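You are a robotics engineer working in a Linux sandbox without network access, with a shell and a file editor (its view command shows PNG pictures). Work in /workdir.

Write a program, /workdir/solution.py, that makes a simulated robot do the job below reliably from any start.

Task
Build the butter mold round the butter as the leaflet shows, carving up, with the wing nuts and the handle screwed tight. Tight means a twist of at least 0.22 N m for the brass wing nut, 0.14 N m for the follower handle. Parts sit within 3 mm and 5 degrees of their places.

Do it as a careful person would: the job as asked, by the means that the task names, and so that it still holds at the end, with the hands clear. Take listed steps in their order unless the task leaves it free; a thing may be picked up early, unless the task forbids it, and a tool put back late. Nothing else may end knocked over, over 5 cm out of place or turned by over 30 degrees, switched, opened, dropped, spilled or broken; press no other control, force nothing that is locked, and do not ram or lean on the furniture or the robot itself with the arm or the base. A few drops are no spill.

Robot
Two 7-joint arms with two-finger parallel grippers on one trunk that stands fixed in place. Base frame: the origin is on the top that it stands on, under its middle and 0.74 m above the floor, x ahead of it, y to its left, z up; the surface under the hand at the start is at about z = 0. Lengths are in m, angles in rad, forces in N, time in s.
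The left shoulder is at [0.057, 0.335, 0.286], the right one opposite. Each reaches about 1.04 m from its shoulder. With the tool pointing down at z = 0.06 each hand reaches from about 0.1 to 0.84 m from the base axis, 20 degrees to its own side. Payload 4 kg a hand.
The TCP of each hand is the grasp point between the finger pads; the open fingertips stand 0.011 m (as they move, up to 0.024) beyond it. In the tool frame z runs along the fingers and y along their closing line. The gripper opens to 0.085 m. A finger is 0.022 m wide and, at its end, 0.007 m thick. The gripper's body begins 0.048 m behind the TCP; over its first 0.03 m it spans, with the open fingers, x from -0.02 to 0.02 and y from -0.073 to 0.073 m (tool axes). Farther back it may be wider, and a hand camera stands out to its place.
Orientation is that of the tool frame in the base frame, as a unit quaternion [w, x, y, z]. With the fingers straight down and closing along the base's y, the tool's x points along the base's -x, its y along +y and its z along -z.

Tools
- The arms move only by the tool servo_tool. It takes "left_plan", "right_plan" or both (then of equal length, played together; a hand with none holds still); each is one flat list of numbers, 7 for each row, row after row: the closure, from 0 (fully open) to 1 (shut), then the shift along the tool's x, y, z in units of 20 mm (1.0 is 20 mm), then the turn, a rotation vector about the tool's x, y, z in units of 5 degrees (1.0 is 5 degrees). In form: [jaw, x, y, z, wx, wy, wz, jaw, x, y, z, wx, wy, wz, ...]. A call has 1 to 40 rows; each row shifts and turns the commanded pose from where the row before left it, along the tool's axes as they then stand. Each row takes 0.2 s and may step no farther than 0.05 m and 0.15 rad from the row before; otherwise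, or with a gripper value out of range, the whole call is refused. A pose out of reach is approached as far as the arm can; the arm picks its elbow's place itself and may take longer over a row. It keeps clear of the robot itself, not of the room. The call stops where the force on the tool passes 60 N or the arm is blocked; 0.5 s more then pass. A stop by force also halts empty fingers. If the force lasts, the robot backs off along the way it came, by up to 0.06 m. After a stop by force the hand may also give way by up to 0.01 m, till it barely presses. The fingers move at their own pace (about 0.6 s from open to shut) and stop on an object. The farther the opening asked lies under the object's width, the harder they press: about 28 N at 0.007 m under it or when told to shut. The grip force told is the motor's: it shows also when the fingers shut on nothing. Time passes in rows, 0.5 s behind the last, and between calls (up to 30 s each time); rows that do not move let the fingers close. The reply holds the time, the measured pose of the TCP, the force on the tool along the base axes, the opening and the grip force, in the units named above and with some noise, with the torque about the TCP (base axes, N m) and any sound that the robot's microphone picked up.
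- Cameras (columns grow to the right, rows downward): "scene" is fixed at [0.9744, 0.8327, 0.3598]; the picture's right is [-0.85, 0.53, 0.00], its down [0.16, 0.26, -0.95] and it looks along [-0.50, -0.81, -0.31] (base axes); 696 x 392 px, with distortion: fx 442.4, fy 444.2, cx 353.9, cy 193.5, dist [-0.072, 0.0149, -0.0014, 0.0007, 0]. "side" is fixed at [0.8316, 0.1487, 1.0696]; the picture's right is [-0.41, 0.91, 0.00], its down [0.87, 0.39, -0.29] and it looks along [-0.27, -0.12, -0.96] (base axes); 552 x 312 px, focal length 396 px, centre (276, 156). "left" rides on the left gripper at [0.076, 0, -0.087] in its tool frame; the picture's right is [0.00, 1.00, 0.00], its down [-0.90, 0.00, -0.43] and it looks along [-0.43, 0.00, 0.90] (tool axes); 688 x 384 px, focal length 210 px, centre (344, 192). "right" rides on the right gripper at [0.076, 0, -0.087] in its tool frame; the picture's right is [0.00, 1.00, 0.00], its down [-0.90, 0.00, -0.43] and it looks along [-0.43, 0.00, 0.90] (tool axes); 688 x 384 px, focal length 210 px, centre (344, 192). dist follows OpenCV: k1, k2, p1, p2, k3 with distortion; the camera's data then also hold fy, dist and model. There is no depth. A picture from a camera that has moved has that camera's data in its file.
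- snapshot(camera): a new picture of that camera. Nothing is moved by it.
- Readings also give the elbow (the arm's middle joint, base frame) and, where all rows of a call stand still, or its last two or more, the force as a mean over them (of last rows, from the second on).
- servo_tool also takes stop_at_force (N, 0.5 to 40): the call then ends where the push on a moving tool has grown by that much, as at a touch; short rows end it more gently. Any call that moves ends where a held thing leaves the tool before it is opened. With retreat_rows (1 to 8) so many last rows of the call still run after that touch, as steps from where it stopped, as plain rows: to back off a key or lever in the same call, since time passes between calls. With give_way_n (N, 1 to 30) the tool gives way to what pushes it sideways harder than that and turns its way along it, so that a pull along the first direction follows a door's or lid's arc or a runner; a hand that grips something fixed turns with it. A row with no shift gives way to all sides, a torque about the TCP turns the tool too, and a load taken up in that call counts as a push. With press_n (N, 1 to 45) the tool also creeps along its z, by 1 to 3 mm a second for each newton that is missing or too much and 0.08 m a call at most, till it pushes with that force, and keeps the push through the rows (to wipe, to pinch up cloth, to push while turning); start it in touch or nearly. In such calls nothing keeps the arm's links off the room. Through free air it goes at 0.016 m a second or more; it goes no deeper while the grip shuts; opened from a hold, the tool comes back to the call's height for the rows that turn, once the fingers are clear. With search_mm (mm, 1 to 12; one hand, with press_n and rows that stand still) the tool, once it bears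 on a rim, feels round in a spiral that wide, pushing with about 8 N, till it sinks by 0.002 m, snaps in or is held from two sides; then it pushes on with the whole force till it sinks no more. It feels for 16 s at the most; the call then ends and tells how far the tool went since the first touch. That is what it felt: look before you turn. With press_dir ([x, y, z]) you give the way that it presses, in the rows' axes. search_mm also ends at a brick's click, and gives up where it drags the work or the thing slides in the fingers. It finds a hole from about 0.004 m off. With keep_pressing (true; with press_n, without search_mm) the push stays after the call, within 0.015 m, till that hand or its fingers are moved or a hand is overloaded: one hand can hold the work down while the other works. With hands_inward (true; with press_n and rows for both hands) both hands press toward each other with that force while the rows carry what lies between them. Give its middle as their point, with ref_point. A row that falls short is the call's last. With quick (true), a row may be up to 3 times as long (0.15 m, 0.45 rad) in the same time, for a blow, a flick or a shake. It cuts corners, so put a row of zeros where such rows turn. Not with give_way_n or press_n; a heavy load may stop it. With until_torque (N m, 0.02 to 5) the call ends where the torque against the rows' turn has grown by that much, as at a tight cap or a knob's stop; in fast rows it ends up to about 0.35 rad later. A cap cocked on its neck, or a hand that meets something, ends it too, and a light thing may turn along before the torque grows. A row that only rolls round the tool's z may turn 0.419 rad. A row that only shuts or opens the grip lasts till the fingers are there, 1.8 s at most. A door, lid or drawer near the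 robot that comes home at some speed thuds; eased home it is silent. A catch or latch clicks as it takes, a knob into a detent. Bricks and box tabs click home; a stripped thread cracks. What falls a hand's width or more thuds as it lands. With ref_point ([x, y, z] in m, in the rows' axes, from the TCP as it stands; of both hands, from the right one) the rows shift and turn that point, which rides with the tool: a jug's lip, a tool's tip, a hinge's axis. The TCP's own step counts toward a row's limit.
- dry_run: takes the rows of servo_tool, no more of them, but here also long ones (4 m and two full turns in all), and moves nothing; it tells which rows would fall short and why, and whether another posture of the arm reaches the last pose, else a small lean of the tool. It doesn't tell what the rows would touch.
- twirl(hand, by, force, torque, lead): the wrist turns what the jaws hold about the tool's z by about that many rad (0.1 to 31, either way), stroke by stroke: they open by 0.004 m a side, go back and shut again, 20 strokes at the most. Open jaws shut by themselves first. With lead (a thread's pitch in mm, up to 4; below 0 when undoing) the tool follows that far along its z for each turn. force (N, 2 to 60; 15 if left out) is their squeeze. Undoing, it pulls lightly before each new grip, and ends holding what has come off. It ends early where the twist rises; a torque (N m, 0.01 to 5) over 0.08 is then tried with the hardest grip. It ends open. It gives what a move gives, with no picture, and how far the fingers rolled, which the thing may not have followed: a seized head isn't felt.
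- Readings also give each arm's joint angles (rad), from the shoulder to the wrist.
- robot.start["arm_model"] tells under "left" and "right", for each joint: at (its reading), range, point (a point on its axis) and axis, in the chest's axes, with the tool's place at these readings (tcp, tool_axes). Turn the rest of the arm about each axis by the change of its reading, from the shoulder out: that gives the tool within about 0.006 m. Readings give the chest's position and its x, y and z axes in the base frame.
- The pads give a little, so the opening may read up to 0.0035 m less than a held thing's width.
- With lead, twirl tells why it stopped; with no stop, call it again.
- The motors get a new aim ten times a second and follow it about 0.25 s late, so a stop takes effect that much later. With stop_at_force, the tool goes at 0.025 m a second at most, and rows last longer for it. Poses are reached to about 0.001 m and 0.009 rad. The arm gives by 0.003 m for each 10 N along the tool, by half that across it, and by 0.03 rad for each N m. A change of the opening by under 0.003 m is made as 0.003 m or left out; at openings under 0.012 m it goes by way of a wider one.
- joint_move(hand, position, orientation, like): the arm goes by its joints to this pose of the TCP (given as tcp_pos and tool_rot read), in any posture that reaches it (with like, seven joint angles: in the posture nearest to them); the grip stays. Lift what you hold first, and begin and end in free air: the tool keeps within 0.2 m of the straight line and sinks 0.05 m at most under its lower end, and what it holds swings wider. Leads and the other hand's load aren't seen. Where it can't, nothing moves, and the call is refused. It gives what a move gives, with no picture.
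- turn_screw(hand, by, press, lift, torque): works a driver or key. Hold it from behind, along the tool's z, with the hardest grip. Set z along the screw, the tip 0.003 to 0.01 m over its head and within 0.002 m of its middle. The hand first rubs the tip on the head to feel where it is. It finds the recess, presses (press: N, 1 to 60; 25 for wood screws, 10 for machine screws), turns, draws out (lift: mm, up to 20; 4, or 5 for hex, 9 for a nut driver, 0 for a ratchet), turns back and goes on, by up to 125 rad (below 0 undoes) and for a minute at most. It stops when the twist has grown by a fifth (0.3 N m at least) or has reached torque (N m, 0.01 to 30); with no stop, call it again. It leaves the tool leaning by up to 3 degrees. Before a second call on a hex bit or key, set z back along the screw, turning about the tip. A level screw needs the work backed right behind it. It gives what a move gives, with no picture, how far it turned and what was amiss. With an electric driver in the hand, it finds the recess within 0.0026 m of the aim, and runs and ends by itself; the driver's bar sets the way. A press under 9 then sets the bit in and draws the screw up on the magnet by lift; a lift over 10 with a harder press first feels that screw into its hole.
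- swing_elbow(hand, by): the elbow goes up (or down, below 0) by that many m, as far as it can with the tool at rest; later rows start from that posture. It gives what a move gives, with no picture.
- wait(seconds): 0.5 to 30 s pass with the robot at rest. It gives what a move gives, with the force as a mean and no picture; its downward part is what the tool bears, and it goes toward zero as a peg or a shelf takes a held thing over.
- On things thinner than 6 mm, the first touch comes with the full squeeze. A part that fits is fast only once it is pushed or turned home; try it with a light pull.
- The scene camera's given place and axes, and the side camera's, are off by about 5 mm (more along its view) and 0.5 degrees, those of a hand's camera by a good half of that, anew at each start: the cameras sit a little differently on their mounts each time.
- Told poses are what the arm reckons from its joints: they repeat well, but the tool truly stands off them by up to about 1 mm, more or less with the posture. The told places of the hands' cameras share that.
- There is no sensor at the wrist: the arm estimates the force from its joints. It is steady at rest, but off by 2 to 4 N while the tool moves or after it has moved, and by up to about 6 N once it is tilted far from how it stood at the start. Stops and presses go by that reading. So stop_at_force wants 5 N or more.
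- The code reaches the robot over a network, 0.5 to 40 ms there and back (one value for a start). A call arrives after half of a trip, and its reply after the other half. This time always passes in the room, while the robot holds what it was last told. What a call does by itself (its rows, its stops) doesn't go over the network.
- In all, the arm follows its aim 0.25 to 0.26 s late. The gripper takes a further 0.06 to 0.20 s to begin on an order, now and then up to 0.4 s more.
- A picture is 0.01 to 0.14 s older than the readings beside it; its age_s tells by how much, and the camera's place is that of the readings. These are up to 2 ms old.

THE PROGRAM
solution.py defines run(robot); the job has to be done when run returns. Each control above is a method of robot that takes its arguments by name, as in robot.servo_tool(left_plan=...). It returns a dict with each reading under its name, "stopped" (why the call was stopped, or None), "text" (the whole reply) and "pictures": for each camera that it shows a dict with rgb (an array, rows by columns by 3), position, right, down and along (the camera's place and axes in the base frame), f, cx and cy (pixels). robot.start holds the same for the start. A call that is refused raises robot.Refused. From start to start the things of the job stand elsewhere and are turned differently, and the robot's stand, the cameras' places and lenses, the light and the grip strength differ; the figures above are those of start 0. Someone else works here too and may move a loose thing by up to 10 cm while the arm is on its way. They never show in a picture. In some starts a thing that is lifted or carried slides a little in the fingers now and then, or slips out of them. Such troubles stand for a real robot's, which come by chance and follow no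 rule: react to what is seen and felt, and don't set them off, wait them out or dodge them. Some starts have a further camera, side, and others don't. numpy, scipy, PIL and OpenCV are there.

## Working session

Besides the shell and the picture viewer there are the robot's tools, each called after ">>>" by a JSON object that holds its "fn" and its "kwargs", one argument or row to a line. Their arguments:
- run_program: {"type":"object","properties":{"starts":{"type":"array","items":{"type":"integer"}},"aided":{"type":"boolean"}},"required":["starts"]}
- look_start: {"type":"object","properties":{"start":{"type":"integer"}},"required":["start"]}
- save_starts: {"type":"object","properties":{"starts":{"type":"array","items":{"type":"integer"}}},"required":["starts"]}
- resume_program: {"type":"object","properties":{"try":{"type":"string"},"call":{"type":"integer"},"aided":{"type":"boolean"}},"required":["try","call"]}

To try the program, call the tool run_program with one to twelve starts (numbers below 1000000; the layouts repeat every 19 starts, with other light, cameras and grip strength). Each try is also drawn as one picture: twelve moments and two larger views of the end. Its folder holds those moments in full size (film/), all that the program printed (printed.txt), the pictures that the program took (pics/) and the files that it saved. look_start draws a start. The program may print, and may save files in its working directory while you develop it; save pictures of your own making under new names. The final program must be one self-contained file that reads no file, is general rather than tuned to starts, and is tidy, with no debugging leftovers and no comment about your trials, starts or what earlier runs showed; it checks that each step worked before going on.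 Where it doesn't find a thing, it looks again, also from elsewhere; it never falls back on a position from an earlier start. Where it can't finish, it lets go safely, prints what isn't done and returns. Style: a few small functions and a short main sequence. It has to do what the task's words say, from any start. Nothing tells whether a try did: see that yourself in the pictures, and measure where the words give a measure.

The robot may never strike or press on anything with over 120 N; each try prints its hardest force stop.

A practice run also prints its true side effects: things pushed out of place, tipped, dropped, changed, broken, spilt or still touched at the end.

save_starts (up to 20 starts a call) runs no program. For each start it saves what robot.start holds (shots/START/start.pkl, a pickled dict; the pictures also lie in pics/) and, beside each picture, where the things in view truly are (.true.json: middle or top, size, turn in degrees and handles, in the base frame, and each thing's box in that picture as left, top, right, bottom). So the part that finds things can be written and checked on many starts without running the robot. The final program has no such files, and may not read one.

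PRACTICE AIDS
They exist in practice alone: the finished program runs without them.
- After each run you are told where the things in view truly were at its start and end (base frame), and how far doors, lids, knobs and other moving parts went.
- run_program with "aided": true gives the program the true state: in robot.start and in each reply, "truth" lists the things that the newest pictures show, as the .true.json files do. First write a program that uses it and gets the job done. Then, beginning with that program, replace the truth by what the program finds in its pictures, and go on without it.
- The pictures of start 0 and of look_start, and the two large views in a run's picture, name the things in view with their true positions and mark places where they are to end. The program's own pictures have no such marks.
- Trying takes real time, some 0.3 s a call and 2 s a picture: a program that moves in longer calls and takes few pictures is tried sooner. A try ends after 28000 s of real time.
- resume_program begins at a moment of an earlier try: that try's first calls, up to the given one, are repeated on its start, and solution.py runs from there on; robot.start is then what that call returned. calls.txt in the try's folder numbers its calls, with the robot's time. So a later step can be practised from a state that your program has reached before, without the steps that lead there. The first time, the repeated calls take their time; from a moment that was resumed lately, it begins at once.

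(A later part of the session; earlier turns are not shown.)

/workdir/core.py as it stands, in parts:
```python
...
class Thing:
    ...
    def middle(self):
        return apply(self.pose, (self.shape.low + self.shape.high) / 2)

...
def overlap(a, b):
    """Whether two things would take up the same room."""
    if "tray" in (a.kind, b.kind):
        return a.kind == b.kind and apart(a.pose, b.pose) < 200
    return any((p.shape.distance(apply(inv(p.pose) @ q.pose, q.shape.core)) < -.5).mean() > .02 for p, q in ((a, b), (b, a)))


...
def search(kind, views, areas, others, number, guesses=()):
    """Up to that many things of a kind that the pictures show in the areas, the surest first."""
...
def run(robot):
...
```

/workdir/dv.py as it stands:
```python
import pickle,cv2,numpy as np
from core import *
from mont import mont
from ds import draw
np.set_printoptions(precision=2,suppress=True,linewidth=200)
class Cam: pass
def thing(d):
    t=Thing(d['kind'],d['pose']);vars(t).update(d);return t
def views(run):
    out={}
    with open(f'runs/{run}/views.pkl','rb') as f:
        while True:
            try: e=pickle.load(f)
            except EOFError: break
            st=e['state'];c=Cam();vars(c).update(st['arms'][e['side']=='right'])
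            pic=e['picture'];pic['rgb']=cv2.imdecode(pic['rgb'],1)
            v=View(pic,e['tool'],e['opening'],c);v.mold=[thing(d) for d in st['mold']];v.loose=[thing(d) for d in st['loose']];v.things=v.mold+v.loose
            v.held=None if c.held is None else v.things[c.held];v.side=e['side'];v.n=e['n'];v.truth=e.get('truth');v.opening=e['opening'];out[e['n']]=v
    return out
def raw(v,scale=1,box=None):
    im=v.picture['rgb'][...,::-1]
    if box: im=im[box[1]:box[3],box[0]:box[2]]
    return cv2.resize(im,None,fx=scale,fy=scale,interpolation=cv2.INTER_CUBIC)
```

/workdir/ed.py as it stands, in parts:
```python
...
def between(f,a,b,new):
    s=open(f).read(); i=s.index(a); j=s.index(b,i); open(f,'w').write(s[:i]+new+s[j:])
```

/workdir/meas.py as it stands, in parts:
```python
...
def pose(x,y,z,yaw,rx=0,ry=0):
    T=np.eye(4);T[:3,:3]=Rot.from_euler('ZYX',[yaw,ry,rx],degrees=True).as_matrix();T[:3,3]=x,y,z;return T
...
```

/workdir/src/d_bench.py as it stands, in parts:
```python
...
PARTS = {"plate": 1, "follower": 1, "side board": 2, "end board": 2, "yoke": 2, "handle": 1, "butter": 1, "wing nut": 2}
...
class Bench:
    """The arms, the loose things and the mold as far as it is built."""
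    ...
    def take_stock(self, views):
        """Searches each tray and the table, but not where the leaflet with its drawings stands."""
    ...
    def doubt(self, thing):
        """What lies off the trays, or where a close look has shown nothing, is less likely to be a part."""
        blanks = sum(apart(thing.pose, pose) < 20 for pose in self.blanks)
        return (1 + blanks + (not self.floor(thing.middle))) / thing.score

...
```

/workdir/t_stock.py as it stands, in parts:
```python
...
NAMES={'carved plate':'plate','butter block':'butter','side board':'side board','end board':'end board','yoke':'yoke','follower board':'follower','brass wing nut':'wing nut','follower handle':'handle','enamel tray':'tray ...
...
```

```bash
cd /workdir; cat src/e_steps.py; cat t_stock.py; cat mk.py; cat build.py
```

```text
# ---------------------------------------------------------------- picking up

LYING = frame(roll=90)


class Grip:
    """A way to hold a part: the width between the pads, the fingertips' pose in the part's frame,
    and whether they have to feel for the floor first."""

    def __init__(self, width, tips, off_floor=False):
        self.width, self.open, self.off_floor = width, min(width + 12, 85), off_floor
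        self.pose = tips @ frame(z=-finger_reach(width))


@functools.cache
def grips(kind):
    """The ways to hold an upright part from above, the better ones first."""
    width, tip_height, yaw, offsets = {
        "plate": (56, 3, 0, (25, -25, 35, -35)),
        "butter": (52, 30, 0, (0, 12, -12, 24, -24)),
        "side board": (12, 73, 0, (0,)),
        "end board": (65, 58, 90, (0,)),
        "yoke": (18, 19, 0, (0,)),
        "wing nut": (4.2, 11, 0, (0,)),
        "follower": (56, 8, 0, (0,)),
        "handle": (32, 31, 0, (0,)),
    }[kind]
    turns = range(0, 360, 30) if kind == "handle" else (0, 180)
    return [Grip(width, tool_at(x, 0, tip_height, yaw + turn)) for x in offsets for turn in turns]


def ease(bench, arm, thing, pose, grip):
    """How much room the hand has round a part at a pose, less the arm's strain and the grip's failures."""
    tool = raised(pose @ grip.pose, 5 * grip.off_floor)
    room = min(bench.clearance(hand_shape(round(opening)), tool, thing) for opening in (grip.width, grip.open))
    return min(room, 4) - 4 * arm.strain(tool) - 2 * bench.failed_grips.count(grip)


def best(options, merit):
    """The option with the most merit; of equal ones the first."""
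    merits = np.array([merit(option) for option in options])
    log("best", len(merits), merits.max(), np.argmax(merits - .01 * np.arange(len(merits))))
    return options[np.argmax(merits - .01 * np.arange(len(merits)))]


def grasp_frame(thing):
    """The part's pose; one that lies is taken as rolled till its x is level, as the pads will roll it."""
    if thing.upright:
        return thing.pose
    axis = thing.pose[:3, 2]
    rise = np.degrees(np.arcsin(axis[2])) if thing.kind == "handle" else 0
    return frame(*thing.pose[:3, 3], heading(axis) + 90, roll=90 - rise)


def pinch(arm, width):
    """A light hold, taken anew if the thing has given way under it."""
    for squeeze in (2.8, 3.7, 4.6):
        arm.work_fingers(width + 3.5)
        arm.work_fingers(width - squeeze)
        arm.work_fingers(width - squeeze)
        log("pinch", arm.opening, arm.read("finger_force"))
        if arm.read("finger_force") > 3:
            return


def pick(bench, arm, thing, grip):
    """Looks at the part once more from just above, takes it and lifts it."""
    arm.set_opening(max(grip.open, 50))
    view = bench.look_from(arm, raised(grasp_frame(thing) @ grip.pose, 45))
    was = thing.pose
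    score = refit([thing], [view], bench.things, freedom(thing) * (.1, .1, .1, 1, 1, .15), frame(*thing.middle))
    log("pick", thing.kind, to_twist(thing.pose), to_twist(inv(was) @ thing.pose), score)
    if score < .35:
        bench.forget(thing)
        raise Trouble(f"the {thing.kind} is not where it was")
    tool = grasp_frame(thing) @ grip.pose
    arm.set_opening(grip.open)
    arm.move(raised(tool, arm.aim[2, 3] - tool[2, 3]))
    gap = arm.feel_to(raised(tool, 20), raised(tool, -12 * grip.off_floor)) - 12 * grip.off_floor
    log("pick gap", gap, to_twist(inv(tool) @ arm.tool))
    bench.failed_grips.append(grip)
    if gap > 3 + 2.5 * grip.off_floor:
        raise Trouble(f"the fingers met something at the {thing.kind}")
    if grip.off_floor:
        tool = arm.tool
        arm.move(raised(tool, 1.5))
    if thing.kind == "butter":
        pinch(arm, grip.width)
    else:
        arm.work_fingers(grip.width - 8)
    off = to_twist(inv(arm.tool) @ tool) * (1, 0, not grip.off_floor, 0, 1, 0)
    arm.held, arm.grip, arm.in_hand, arm.origin = thing, grip, from_twist(off) @ inv(grip.pose), thing.pose
    log("width", arm.opening, arm.read("finger_force"))
    if not arm.gripping:
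        raise Trouble(f"the fingers did not close on the {thing.kind}")
    bench.failed_grips.pop()
    arm.move(raised(arm.aim, 40))


def refit_held(bench, arm, view):
    """Measures how the part sits in the fingers, where it may have slid or tipped."""
    slides = [frame(x, 0, z, pitch=pitch) for x, z, pitch in [(4, 0, 0), (-4, 0, 0), (0, 6, 0), (0, 0, 6), (0, 0, -6)]]
    axes = view.tool @ frame(z=finger_reach(arm.opening) - 5)
    was = arm.in_hand
    score = refit([arm.held], [view], bench.things, (1, .15, 1, .05, .5, .1), axes, slides, .15)
    arm.in_hand = inv(view.tool) @ arm.held.pose
    log("held", to_twist(inv(axes) @ view.tool @ arm.in_hand @ inv(was) @ inv(view.tool) @ axes), score, arm.opening)


def let_go(arm, opening):
    """Opens the fingers and draws them back along themselves and up."""
    arm.work_fingers(opening)
    if arm.held:
        arm.held.pose, arm.held = arm.tool @ arm.in_hand, None
    back = arm.aim @ frame(z=-25)
    arm.move(back, raised(back, 35))


# ---------------------------------------------------------------- standing up a part that lies

def lying_tips(along, depth, yaw, tilt=0):
    return inv(LYING) @ tool_at(0, -along, 0, yaw, tilt) @ frame(z=depth)


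@functools.cache
def raising_grips(kind):
    """Grips from which the hand, by tilting back, can stand the part up; each with the lean left at setting down."""
    if kind == "wing nut":
        return [(Grip(36, inv(LYING) @ tool_at(0, -along, -8, 90, tilt) @ frame(x=-11), off_floor=True), 30 - tilt)
                for tilt, along in [(10, 18), (10, 22), (7, 25)]]
    return [(Grip(32, lying_tips(37, depth, 90, tilt)), lean)
            for depth in (8, 5) for tilt, lean in [(35, 0), (28, 2), (20, 5), (12, 8)]]


@functools.cache
def shifting_grips(kind):
    """Grips from straight above on a part that lies: across it, or from end to end."""
    across, lengthwise = {
        "wing nut": ([(36, along, 8) for along in (14, 21, 8, 24)], [(19, 9.5, 5)]),
        "handle": ([(32, 37, 7), (32, 46, 7), (32, 37, 4), (26, 6, 6), (26, -2, 6)], [(53, 26.5, 7), (53, 26.5, 4)]),
    }[kind]
    ways = [*itertools.product(lengthwise, (0, 180), (0, 6, -6)), *itertools.product(across, (90, 270), (0,))]
    return [Grip(width, lying_tips(along, depth, yaw) @ frame(x), off_floor=depth == 8) for (width, along, depth), yaw, x in ways]


def bare_place(bench, arm, attitudes, taker):
    """A place clear of the mold and of clutter, within the taker's reach, to set down what the arm holds."""
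    middle = (560, 180 * arm.sign) if taker is arm else (480, bench.base.middle[1] + 160 * arm.sign)
    view = bench.look_from(arm, tool_at(middle[0] - 20, middle[1], 200, 180, -10))
    view.clear *= view.free_of([arm.held])
    overhang = arm.held.shape.high[0] - 9 if arm.held.shape.high[0] > 30 else 0
    ways = []
    for x, y, attitude in itertools.product(range(-100, 101, 20), range(160, -161, -20), attitudes):
        spot = middle[0] + x, middle[1] + y * arm.sign
        place = frame(*spot, bench.floor((*spot, 0)))
        feet = [apply(place, along * attitude[:3, 0]) for along in {-overhang, 0, overhang}]
        if taker.reaches(place) and bench.base.shape.distance(apply(inv(bench.base.pose), feet)).min() > 90 - overhang:
            mess = max(2 * clutter(view, foot, 12) + clutter(view, foot, 24) + clutter(view, foot, 36) for foot in feet)
            ways.append((mess + (place[2, 3] < TRAY_FLOOR), place @ attitude))
    ways.sort(key=lambda way: way[0] + arm.strain(way[1] @ arm.grip.pose))
    mess, place = best(ways[:40], lambda way: ease(bench, arm, arm.held, raised(way[1], 5), arm.grip) - 4 * way[0])
    log("set down at", mess, to_twist(place), tool_numbers(place @ arm.grip.pose), arm.posture(place @ arm.grip.pose))
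    return place


def set_right(bench, thing):
    """Stands up a part that lies; where the hand has no room for that, lays it on a bare spot first."""
    if thing.kind not in ("wing nut", "handle"):
        raise Trouble(f"the {thing.kind} has fallen over")
    arm, lying = bench.arm_for(thing), grasp_frame(thing)
    ways = raising_grips(thing.kind)
    if thing.kind == "wing nut" and thing.pose[2, 2] < -.3:  # It rests on its wings, and first has to lie on its hub.
        ways = [(ways[-1][0], ways[-1][1] + 35)]
    grip, lean = best(ways, lambda way: ease(bench, arm, thing, lying, way[0]) - way[1] / 40)
    attitudes = [frame(yaw=90 - turn * arm.sign, roll=lean) for turn in (105, 90, 120)]
    if ease(bench, arm, thing, lying, grip) < 1:
        grip = best(shifting_grips(thing.kind), lambda grip: ease(bench, arm, thing, lying, grip))
        attitudes = [frame(yaw=turn * arm.sign - heading(lying[:, 2])) @ frame(*-lying[:3, 3]) @ lying for turn in (45, 15, 75)]
    attitudes = [raised(attitude, -apply(attitude, thing.shape.points)[:, 2].min()) for attitude in attitudes]
    pick(bench, arm, thing, grip)
    set_down(bench, arm, bare_place(bench, arm, attitudes, arm))


def set_down(bench, arm, place):
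    """The hand travels with its fingers down and slants only over the place."""
    down = place @ inv(arm.in_hand)
    x, y, z, yaw = tool_numbers(down)[:4]
    arm.travel(tool_at(x, y, z + 70, yaw), bench.headroom)
    arm.move(raised(down, 70), raised(down, 20))
    gap = arm.feel_to(raised(down, -5))
    log("down gap", gap - 5, arm.read("joint angles"), arm.read("elbow"))
    let_go(arm, arm.grip.open + 2)
    arm.move(tool_at(*raised(arm.aim, 30)[:3, 3], yaw))


def pass_on(bench, thing, taker):
    """Sets a part down where the other arm can take it."""
    arm = bench.other(taker)
    pick(bench, arm, thing, best(grips(thing.kind), lambda grip: ease(bench, arm, thing, thing.pose, grip)))
    set_down(bench, arm, bare_place(bench, arm, [frame(yaw=yaw) for yaw in range(0, 360, 45)], taker))


def fetch(bench, kind, seat):
    """A loose part of that kind, seen standing upright, and an arm that reaches both it and its seat."""
    for _ in range(8):
        thing = bench.find(kind)
        near = bench.arm_for(thing)
        arm = max((near, bench.other(near)), key=lambda arm: arm.reaches(seat))
        if not thing.upright:
            set_right(bench, thing)
        elif arm is near or arm.reaches(thing.pose):
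            return thing, arm
        else:
            pass_on(bench, thing, arm)
    raise Trouble(f"the {kind} does not stay upright")


# ---------------------------------------------------------------- screwing

Thread = collections.namedtuple("Thread", "lead torque stiffness push")
FREE_RUN = 4.4


def twist_so_far(readings, stiffness):
    """The twist that best explains noisy (angle, torque) readings: none up to some angle, then rising steadily."""
    angles, torques = np.transpose(readings)
    ramps = stiffness * np.maximum(angles - angles[-1] + np.arange(100)[:, None], 0)
    return ramps[(torques - ramps).var(1).argmin(), -1]


def screw_tight(arm, thread):
    """Turns by steps that shrink as the twist rises, with a new hold each half turn; false if it does not come tight.

    The torque reads true only just after a turn and is off anew each time, so small steps take a run-up and
    several readings have to agree. The push keeps the mold from turning along.
    """
    start, angle, twists, readings = arm.aim, 0, [0], [(-99, 0)] * 3

    def turned_to(angle, back, push=0.):
        return start @ frame(z=push + thread.lead * angle / 360, yaw=angle - back)

    for back in range(0, 3600, 180):
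        arm.work_fingers(0)
        if arm.opening < 2:
            raise Trouble(f"the {arm.held.kind} came off its stud")
        while angle - back < (240 if twists[-1] > .12 else 170):
            step = np.clip(.7 * thread.torque - twists[-1], .01, .14) / thread.stiffness
            if thread.lead * angle / 360 < FREE_RUN:
                step = 90
            push = thread.push if twists[-1] > .1 else 2
            way = (0, step - 8, step) if step < 8 else np.linspace(0, step, int(step / 23) + 2)
            arm.play([turned_to(angle + more, back, push) for more in way])
            angle += step
            readings.append((angle, arm.read("torque")[2]))
            twists.append(twist_so_far(readings, thread.stiffness))
            log("   at", angle, readings[-1][1], twists[-1], arm.opening, arm.read("force"), to_twist(inv(turned_to(angle, back)) @ arm.tool))
            if min(twists[-5:]) > thread.torque:
                return True
        arm.set_opening(50)
        arm.play([turned_to(angle, back + more) for more in (0, *np.linspace(0, 180, 9))])
        arm.aim = raised(arm.aim, .7 * (arm.tool[2, 3] - arm.aim[2, 3]))
    return False


# ---------------------------------------------------------------- adding a part to the mold

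class Step(typing.NamedTuple):
    """A part's seat on its holder, and heights above that: where the part enters, is surely in, and is lowered to."""
    kind: str
    seat: np.ndarray
    entry: float
    inside: float = 3
    stop: float = -2
    thread: Thread = None
    holder: str = "base"


NUT_THREAD = Thread(lead=1, torque=.31, stiffness=.0062, push=4)
HANDLE_THREAD = Thread(lead=2, torque=.23, stiffness=.009, push=2)
LEAFLET = [
    Step("plate", frame(z=30), 7),
    Step("butter", frame(z=42), 6),
    Step("side board", frame(0, -35, 16), 14, 11.3, 8.5),
    Step("side board", frame(0, 35, 16, 180), 14, 11.3, 8.5),
    Step("end board", frame(66.7, 0, 30, 90), 70, 18, 14),
    Step("end board", frame(-66.7, 0, 30, 90), 70, 18, 14),
    Step("yoke", frame(STUD_X, 0, 84, 90), 24),
    Step("yoke", frame(-STUD_X, 0, 84, 90), 24),
    Step("wing nut", frame(STUD_X, 0, 116), 8, 6.9, 3.2, NUT_THREAD),
    Step("wing nut", frame(-STUD_X, 0, 116), 8, 6.9, 3.2, NUT_THREAD),
    Step("follower", frame(z=94), 6),
    Step("handle", frame(z=16), 10, 8.9, 5.2, HANDLE_THREAD, "follower"),
]


def seat_of(bench, step):
    return bench.built(step.holder)[0].pose @ step.seat


def plan(bench, arm, thing, step):
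    """The grip, and the step with its seat turned, that suit the hand at both ends."""
    seat = seat_of(bench, step)
    if step.thread:
        grip = best(grips(thing.kind), lambda grip: ease(bench, arm, thing, thing.pose, grip))
        turn = arm.posture(seat @ grip.pose)[3] + 110
    else:
        turns = (0,) if thing.kind == "side board" else (0, 180)
        grip, turn = best(list(itertools.product(grips(thing.kind), turns)),
                          lambda way: ease(bench, arm, thing, thing.pose, way[0])
                          + ease(bench, arm, thing, seat @ frame(z=max(0, step.stop), yaw=way[1]), way[0]))
    return grip, step._replace(seat=step.seat @ frame(yaw=turn))


def measure(bench, arm):
    """Measures the held part and the mold in one picture; false if the mold is not there."""
    view = arm.look()
    if not arm.gripping:
        raise Trouble(f"the {arm.held.kind} slipped out")
    refit_held(bench, arm, view)
    return bench.mold_agrees([view])


def hover(bench, arm, step):
    """Brings the held part to just over its seat."""
    for _ in range(3):
        over = raised(seat_of(bench, step), step.entry + 12) @ inv(arm.in_hand)
        height = max(0, bench.headroom + arm.lowest(over) - over[2, 3])
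        arm.travel(raised(over, height), bench.headroom)
        if not measure(bench, arm):
            bench.find_mold(arm)
            continue
        over = raised(seat_of(bench, step), step.entry + 12) @ inv(arm.in_hand)
        if height < 20 or arm.feel_to(raised(over, height), over) < 3 and measure(bench, arm):
            return
    raise Trouble(f"the way to the {step.kind}'s seat is not clear")


def lower(arm, seat, step):
    """Lowers the held part into a seat, feeling for the way in if it lands on an edge; false if it stays stuck."""
    tool = seat @ inv(arm.in_hand)
    bottom = (seat @ arm.grip.pose)[2, 3] + step.stop
    arm.settle(raised(tool, step.entry + 3), apply(seat, (0, 0, step.entry + 3)))
    for attempt in range(3):
        arm.feel_to(raised(arm.aim, min(0, bottom - arm.tool[2, 3])), force=TOUCH + 3 * attempt)
        height = arm.tool[2, 3] - max(tool[2, 3], bottom - step.stop)
        log("lowered", height, arm.tool[2, 3] - bottom, arm.read("force"))
        if not arm.gripping:
            raise Trouble(f"the {arm.held.kind} slipped out")
        if height < step.inside:
            return True
        if height > step.entry - 1.5 and step.kind != "side board":  # Its fingers would follow it into the butter.
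            arm.play([arm.aim] * 2, press_n=8, search_mm=3)
            arm.rest()
            log("searched", to_twist(inv(tool) @ arm.tool))
            if step.thread:
                return True
    return False


def put_in(bench, arm, step):
    """Carries the held part into its seat. If it slips out right over that, the hand follows it down."""
    try:
        for _ in range(3):
            hover(bench, arm, step)
            if lower(arm, seat_of(bench, step), step):
                return
        raise Trouble(f"the {step.kind} does not go in")
    except Trouble:
        tool = raised(seat_of(bench, step), step.inside) @ arm.grip.pose
        if arm.gripping or np.linalg.norm((arm.tool - tool)[:2, 3]) > 10:
            raise
        log("slipped over the seat")
        arm.work_fingers(arm.grip.open)
        arm.feel_to(raised(tool, 0 if step.thread else step.entry))


def sits(bench, thing, views):
    """Whether the pictures show the part within 3 mm and 5 degrees of its seat."""
    step, seat = thing.step, seat_of(bench, thing.step)
    if step.thread:
        seat = seat @ frame(yaw=heading(inv(seat) @ thing.pose[:, 0]))
    thing.pose = seat
    score = refit([thing], views, bench.things, (1, 1, .15, .1, .1, 1), seat, [frame(x) for x in (0, 3, -3)])
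    off = to_twist(inv(seat) @ thing.pose)
    log("sits", thing.kind, off, score)
    return score > .3 and np.linalg.norm(off[:3]) < 3 and np.linalg.norm(off[3:5 if step.thread else 6]) < 5


def pressed_home(bench, arm, board, shove):
    """Presses on a board, and shoves it along itself by its top; true if that top is as low as it should be."""
    seat, opening = seat_of(bench, board.step), max(0, arm.grip.width - 35)
    x, y, _, yaw = tool_numbers(seat @ arm.grip.pose)[:4]
    top = tool_at(x, y, WALL_TOP + finger_reach(opening), yaw)
    arm.work_fingers(opening)
    gap = arm.feel_to(raised(top, 18), raised(top, -4)) - 4
    log("pressed", gap, shove)
    if shove:
        arm.move(raised(arm.aim, -2.5), frame(*1.2 * shove * seat[:3, 0]) @ raised(arm.aim, -2.5))
    arm.move(raised(arm.aim, 10))
    let_go(arm, 50)
    board.pose = raised(seat, gap)
    return gap < 2.5


def seated(bench, arm, thing):
    """Checks a part that was just let go, looking again from round about if in doubt."""
    for again in (False, True):
        views = bench.circle(arm, thing.middle, 230, (-90, 0, 90)) if again else [arm.look()]
        if bench.mold_agrees(views) and sits(bench, thing, views):
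            if thing.kind != "plate" or any(carving_shows(view, thing) for view in views):
                return True
    return False


def board_seated(bench, arm, thing):
    """A board slides the last of its way by itself, and an end board has play to either side."""
    step, off = thing.step, 0
    for _ in range(4):
        if not pressed_home(bench, arm, thing, -off):
            return False
        in_place = seated(bench, arm, thing)
        off = (inv(seat_of(bench, step)) @ thing.pose)[0, 3]
        if not 1.4 < abs(off) < 6 or step.kind == "side board":
            break
    return in_place


def add_part(bench, step):
    thing, arm = fetch(bench, step.kind, seat_of(bench, step))
    grip, step = plan(bench, arm, thing, step)
    thing.step = step
    pick(bench, arm, thing, grip)
    put_in(bench, arm, step)
    arm.origin = None
    tight = step.thread and screw_tight(arm, step.thread)
    if "board" in step.kind:
        arm.work_fingers(grip.width + 1.5)
    let_go(arm, 50 if step.thread else grip.open)
    in_place = (board_seated if "board" in step.kind else seated)(bench, arm, thing)
    if not (in_place or tight):
        raise Trouble(f"the {step.kind} is not in its seat")
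    if step.thread and not tight:
        bench.faults.append(f"the {step.kind} does not come tight")
    if step.kind in ("plate", "side board"):
        thing.pose = seat_of(bench, step)
    bench.loose.remove(thing)
    bench.mold.append(thing)


def free_hands(bench):
    """Puts back what a hand still holds, unless that is in its seat, and lifts the hands."""
    for arm in bench.arms:
        with contextlib.suppress(Trouble):
            if arm.held and not arm.gripping:
                bench.forget(arm.held)
            elif arm.held and arm.origin is not None:
                arm.travel(raised(arm.origin, 30) @ inv(arm.in_hand), bench.headroom)
                lower(arm, arm.origin, Step(arm.held.kind, arm.origin, 15))
        with contextlib.suppress(Trouble):
            if arm.held or arm.aim[2, 3] < bench.headroom:
                let_go(arm, max(arm.opening, arm.grip.open if arm.grip else 0))


def do(bench, step):
    bench.failed_grips.clear()
    for _ in range(8):
        try:
            return add_part(bench, step)
        except Trouble as trouble:
            print(f"Setback: {trouble}.")
            log("SETBACK", trouble)
            free_hands(bench)
    raise Trouble(f"the {step.kind} could not be added")


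def inspect(bench):
    """A last look round the finished mold; the plate and the butter are hidden in it."""
    views = bench.circle(bench.arms[0], apply(bench.base.pose, (0, 0, 80)), 230, (-110, -40, 40, 110))
    bench.mold_agrees(views)
    bench.faults += [f"a {thing.kind} is not seen in its seat" for thing in bench.mold[3:] if not sits(bench, thing, views)]


def run(robot):
    bench, to_do = Bench(robot), list(LEAFLET)
    try:
        bench.set_up()
        while to_do:
            do(bench, to_do[0])
            to_do.pop(0)
        inspect(bench)
    except Trouble as trouble:
        bench.faults += [str(trouble)] + [f"no {step.kind} added" for step in to_do]
    free_hands(bench)
    for arm in bench.arms:
        with contextlib.suppress(Trouble):
            bench.withdraw(arm)
    print("Not done: " + "; ".join(bench.faults) + "." if bench.faults else "The mold is built and screwed tight.")
"""t_stock.py run... : take_stock on the first survey; prints misses against truth"""
from dv import *
import sys,core,time
from multiprocessing import Pool
NAMES={'carved plate':'plate','butter block':'butter','side board':'side board','end board':'end board','yoke':'yoke','follower board':'follower','brass wing nut':'wing nut','follower handle':'handle','enamel tray':'tray'}
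def one(run):
    cv2.setNumThreads(1)
    V=views(run);ns=sorted(V);S=[V[n] for n in ns[:8]];later=V[ns[16]]
    cams={s:[V[n].camera for n in ns[16:] if V[n].side==s][0] for s in ('left','right')}
    for v in S: v.camera=cams[v.side]
    truth={}
    for v in S:
        for t in v.truth or []:
            if t['name'] in NAMES: truth[(NAMES[t['name']],tuple(np.round(np.array(t['centre'])*100)))]=np.array(t['centre'])*1000
    b=Bench.__new__(Bench);b.mold=later.mold[:1];b.blanks=[];b.loose=[]
    t0=time.process_time();b.take_stock(S);out=f'{run} {time.process_time()-t0:.0f}s '
    for t in b.loose:
        d=min([np.linalg.norm((c-t.middle)[:2]) for (k,_),c in truth.items() if k==t.kind],default=99)
        if d>8 or t.score<.4: out+=f'[{t.kind} off {d:.0f} at {t.middle.round()} s {t.score:.2f} up {t.pose[2,2]:.2f}] '
    return out+f' n={len(b.loose)}'
if __name__=='__main__':
    with Pool(2) as p:
        for o in p.imap(one,sys.argv[1:]): print(o,flush=True)
"""mk.py [run step] [LAST=n] [extra.py]: dev build; with run+step embeds that state for resume_program."""
import sys,subprocess,base64,zlib,pickle
args=sys.argv[1:];extra=[a for a in args if a.endswith('.py')];sets=[a for a in args if '=' in a];pos=[a for a in args if a not in extra+sets]
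subprocess.run([sys.executable,'build.py','dev.py']+extra)
with open('solution.py','a') as f:
    for s in sets: f.write('\n'+s+'\n')
    if pos:
        raw=open(f'runs/{pos[0]}/state{pos[1]}.pkl','rb').read()
        f.write('\nRESUME=%r\n'%base64.b64encode(zlib.compress(raw)));print('resume at call',pickle.loads(raw)[1]['n'])
import py_compile;py_compile.compile('solution.py',doraise=True)
import glob,sys,re
parts=sorted(glob.glob('src/[a-z]_*.py'))
s='\n\n'.join(open(p).read().rstrip()+'\n' for p in parts)
open('core.py','w').write(s+'\n\nVERBOSE=[False]\ndef log(*a):\n    if VERBOSE[0]: print(*[round(float(x), 2) if isinstance(x, (float, np.floating)) else x for x in a])\n')
extras=sys.argv[1:]
if not extras: s=re.sub(r'(?m)^ *log\(.*\n','',s)
for extra in extras: s+='\n\n'+open(extra).read()
open('solution.py','w').write(s)
print(len(s.splitlines()),'lines')
```

```bash
cd /workdir; cat ed.py; cat /tmp/stock.txt; ls runs | tail -40
```

```text
E_='src/e_steps.py';D='src/d_bench.py';B='src/b_vision.py';C='src/c_arm.py';A='src/a_geometry.py'
def sub(f,a,b):
    s=open(f).read(); assert s.count(a)==1,(f,a,s.count(a)); open(f,'w').write(s.replace(a,b))
def between(f,a,b,new):
    s=open(f).read(); i=s.index(a); j=s.index(b,i); open(f,'w').write(s[:i]+new+s[j:])
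025_start100 90s [end board off 75 at [ 593. -343.   38.] s 0.61 up 1.00] [butter off 33 at [ 644. -377.   29.] s 0.39 up 1.00] [wing nut off 6 at [629. 221.  11.] s 0.35 up 1.00]  n=14
025_start103 87s [wing nut off 2 at [629. 193.  15.] s 0.36 up 1.00] [wing nut off 2 at [633. 418.  15.] s 0.26 up 1.00]  n=14
026_start104 87s [wing nut off 3 at [629. 197.  12.] s 0.36 up 1.00]  n=14
026_start107 106s [wing nut off 5 at [628. 199.  12.] s 0.21 up 1.00]  n=14
026_start109 96s  n=14
031_start114 98s  n=14
031_start115 99s [wing nut off 4 at [578. 142.  13.] s 0.25 up 1.00]  n=14
031_start116 113s [end board off 905 at [643. 601.  39.] s 0.49 up 1.00] [butter off 1 at [ 586. -359.   31.] s 0.31 up 1.00]  n=14
031_start117 97s  n=14
031_start118 87s [wing nut off 2 at [579. 143.  14.] s 0.40 up 1.00]  n=14
031_start129 90s [wing nut off 1 at [581. 355.  12.] s 0.40 up -0.37] [wing nut off 1 at [580. 244.  13.] s 0.39 up 1.00]  n=14
031_start131 85s  n=14
031_start132 82s  n=14
031_start141 85s [wing nut off 1 at [631. 419.  14.] s 0.31 up 1.00]  n=14
031_start143 96s [wing nut off 1 at [587. 143.  13.] s 0.31 up 1.00]  n=14
031_start148 89s  n=14
016_start1
017_start18
017_start9
018_start18
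019_start18
020_start18
021_start18
022_start10
022_start2
023_start10
024_start10
025_start100
025_start101
025_start102
025_start103
026_start104
026_start106
026_start107
026_start108
026_start109
026_start110
026_start111
026_start122
027_start122
028_start122
029_start110
030_start106
031_start114
031_start115
031_start116
031_start117
031_start118
031_start125
031_start129
031_start131
031_start132
031_start141
031_start143
031_start148
033_start125
```

```bash
cd /workdir; cp src/d_bench.py /tmp/d_bench_before.py; python - <<'E'
from ed import *
between(D,"        for limit, (kind, number) in itertools.product","    def forget",'''        for limit in (2, np.inf):  # The sure ones claim their room first.
            found = [thing for kind in PARTS if self.missing(kind)
                     for thing in search(kind, views, areas, self.things, self.missing(kind) + 2)]
            for thing in sorted(found, key=self.doubt):
                if self.doubt(thing) < limit and self.missing(thing.kind):
                    self.loose += [] if any(overlap(thing, other) for other in self.things) else [thing]

    def missing(self, kind):
        return PARTS[kind] - sum(thing.kind == kind for thing in self.things)

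''')
E
python build.py >/dev/null; python mk.py; cat > t_stock2.py <<'E'
"""t_stock2.py run... : first-pass scores of true and false things"""
from dv import *
import sys,core,time
from multiprocessing import Pool
from t_stock import NAMES
def one(run):
    cv2.setNumThreads(1)
    V=views(run);ns=sorted(V);S=[V[n] for n in ns[:8]];later=V[ns[16]]
    cams={s:[V[n].camera for n in ns[16:] if V[n].side==s][0] for s in ('left','right')}
    for v in S: v.camera=cams[v.side]
    truth={}
    for v in S:
        for t in v.truth or []:
            if t['name'] in NAMES: truth[(NAMES[t['name']],tuple(np.round(np.array(t['centre'])*100)))]=np.array(t['centre'])*1000
    b=Bench.__new__(Bench);b.mold=later.mold[:1];b.blanks=[];b.loose=[]
    seen=[];real=core.search
    def spy(kind,*a,**k):
        r=real(kind,*a,**k);seen.append((kind,r));return r
    core.search=spy
    t0=time.process_time();b.take_stock(S);out=f'{run} {time.process_time()-t0:.0f}s '
    core.search=real
    dist=lambda t:min([np.linalg.norm((c-t.middle)[:2]) for (k,_),c in truth.items() if k==t.kind],default=99)
    for t in b.loose:
        d=dist(t)
        if d>8 or t.score<.4: out+=f'[{t.kind} off {d:.0f} at {t.middle.round()} s {t.score:.2f} up {t.pose[2,2]:.2f}] '
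    out+=f' n={len(b.loose)}\n     '
    for kind,r in seen[1:]:
        if kind in('butter','end board','follower','side board'): out+=kind+':'+' '.join(f"{t.score:.2f}{'x' if dist(t)>8 else ''}" for t in r)+' | '
    return out
if __name__=='__main__':
    with Pool(2) as p:
        for o in p.imap(one,sys.argv[1:]): print(o,flush=True)
E
timeout 560 python t_stock2.py 025_start100 031_start116 031_start141 031_start143 031_start129 026_start107 025_start103 031_start115
```

```text
1508 lines
025_start100 85s [end board off 75 at [ 593. -343.   38.] s 0.61 up 1.00] [wing nut off 6 at [629. 221.  11.] s 0.35 up 1.00]  n=14
     follower:0.83 0.58x 0.34x | side board:0.68 0.65 0.20x | end board:0.61x 0.59 0.54 0.52x | butter:0.68 0.48x 0.27x | 
031_start116 104s [butter off 1 at [ 586. -359.   31.] s 0.31 up 1.00] [end board off 905 at [643. 601.  39.] s 0.49 up 1.00]  n=14
     follower:0.72 0.30x | side board:0.62 0.57x 0.56 | end board:0.51x 0.33x 0.31x 0.30x | butter:0.42x 0.42x 0.20x | end board:0.49x 0.42 0.39x 0.25x | butter:0.42x 0.31 | 
031_start141 93s [wing nut off 1 at [631. 419.  14.] s 0.31 up 1.00]  n=14
     follower:0.78 0.27x | side board:0.79 0.75 | end board:0.66 0.43x 0.25x | butter:0.46x 0.26x 0.24x | end board:0.66 0.33x | butter:0.59 0.35x 0.23x | 
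031_start143 99s [wing nut off 1 at [587. 143.  13.] s 0.31 up 1.00]  n=14
     follower:0.79 0.35x 0.29x | side board:0.72 0.67 | end board:0.53x 0.28x | butter:0.36x 0.23x | end board:0.49 0.48 | butter:0.54 0.27x | 
031_start129 82s [wing nut off 1 at [581. 355.  12.] s 0.40 up -0.37] [wing nut off 1 at [580. 244.  13.] s 0.39 up 1.00]  n=14
     follower:0.63 0.41x 0.29x | side board:0.84 0.76 | end board:0.65 0.58 0.53x | butter:0.90 | 
026_start107 100s [wing nut off 5 at [628. 199.  12.] s 0.21 up 1.00]  n=14
     follower:0.67 0.45x | side board:0.51 0.48 | end board:0.48 0.46 0.40x | butter:0.53 0.35x | side board:0.45 0.32x | end board:0.49 0.48 0.29x | 
025_start103 85s [wing nut off 2 at [629. 193.  15.] s 0.36 up 1.00] [wing nut off 2 at [633. 418.  15.] s 0.26 up 1.00]  n=14
     follower:0.77 0.40x | side board:0.81 0.73 | end board:0.71 0.57 0.45x 0.24x | butter:0.70 0.46x | 
031_start115 98s [wing nut off 4 at [578. 142.  13.] s 0.25 up 1.00]  n=14
     follower:0.59 0.41x 0.30x | side board:0.65 0.63 0.47x | end board:0.53 0.46x 0.37x 0.34x | butter:0.26x 0.25x 0.21x | end board:0.53 | butter:0.60 0.34x 0.26x | 
```

```bash
cd /workdir; python mk.py; tail -5 solution.py | cut -c1-200; grep -n "LAST" dev.py
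```

```text
1508 lines
    if LAST > 12:
        free_hands(bench)
        for arm in bench.arms: bench.withdraw(arm)
    print(bench.faults)
LAST = 99
54:        for i in range(first, min(len(STEPS), LAST)):
60:    if LAST > 12:
64:LAST = 99
```

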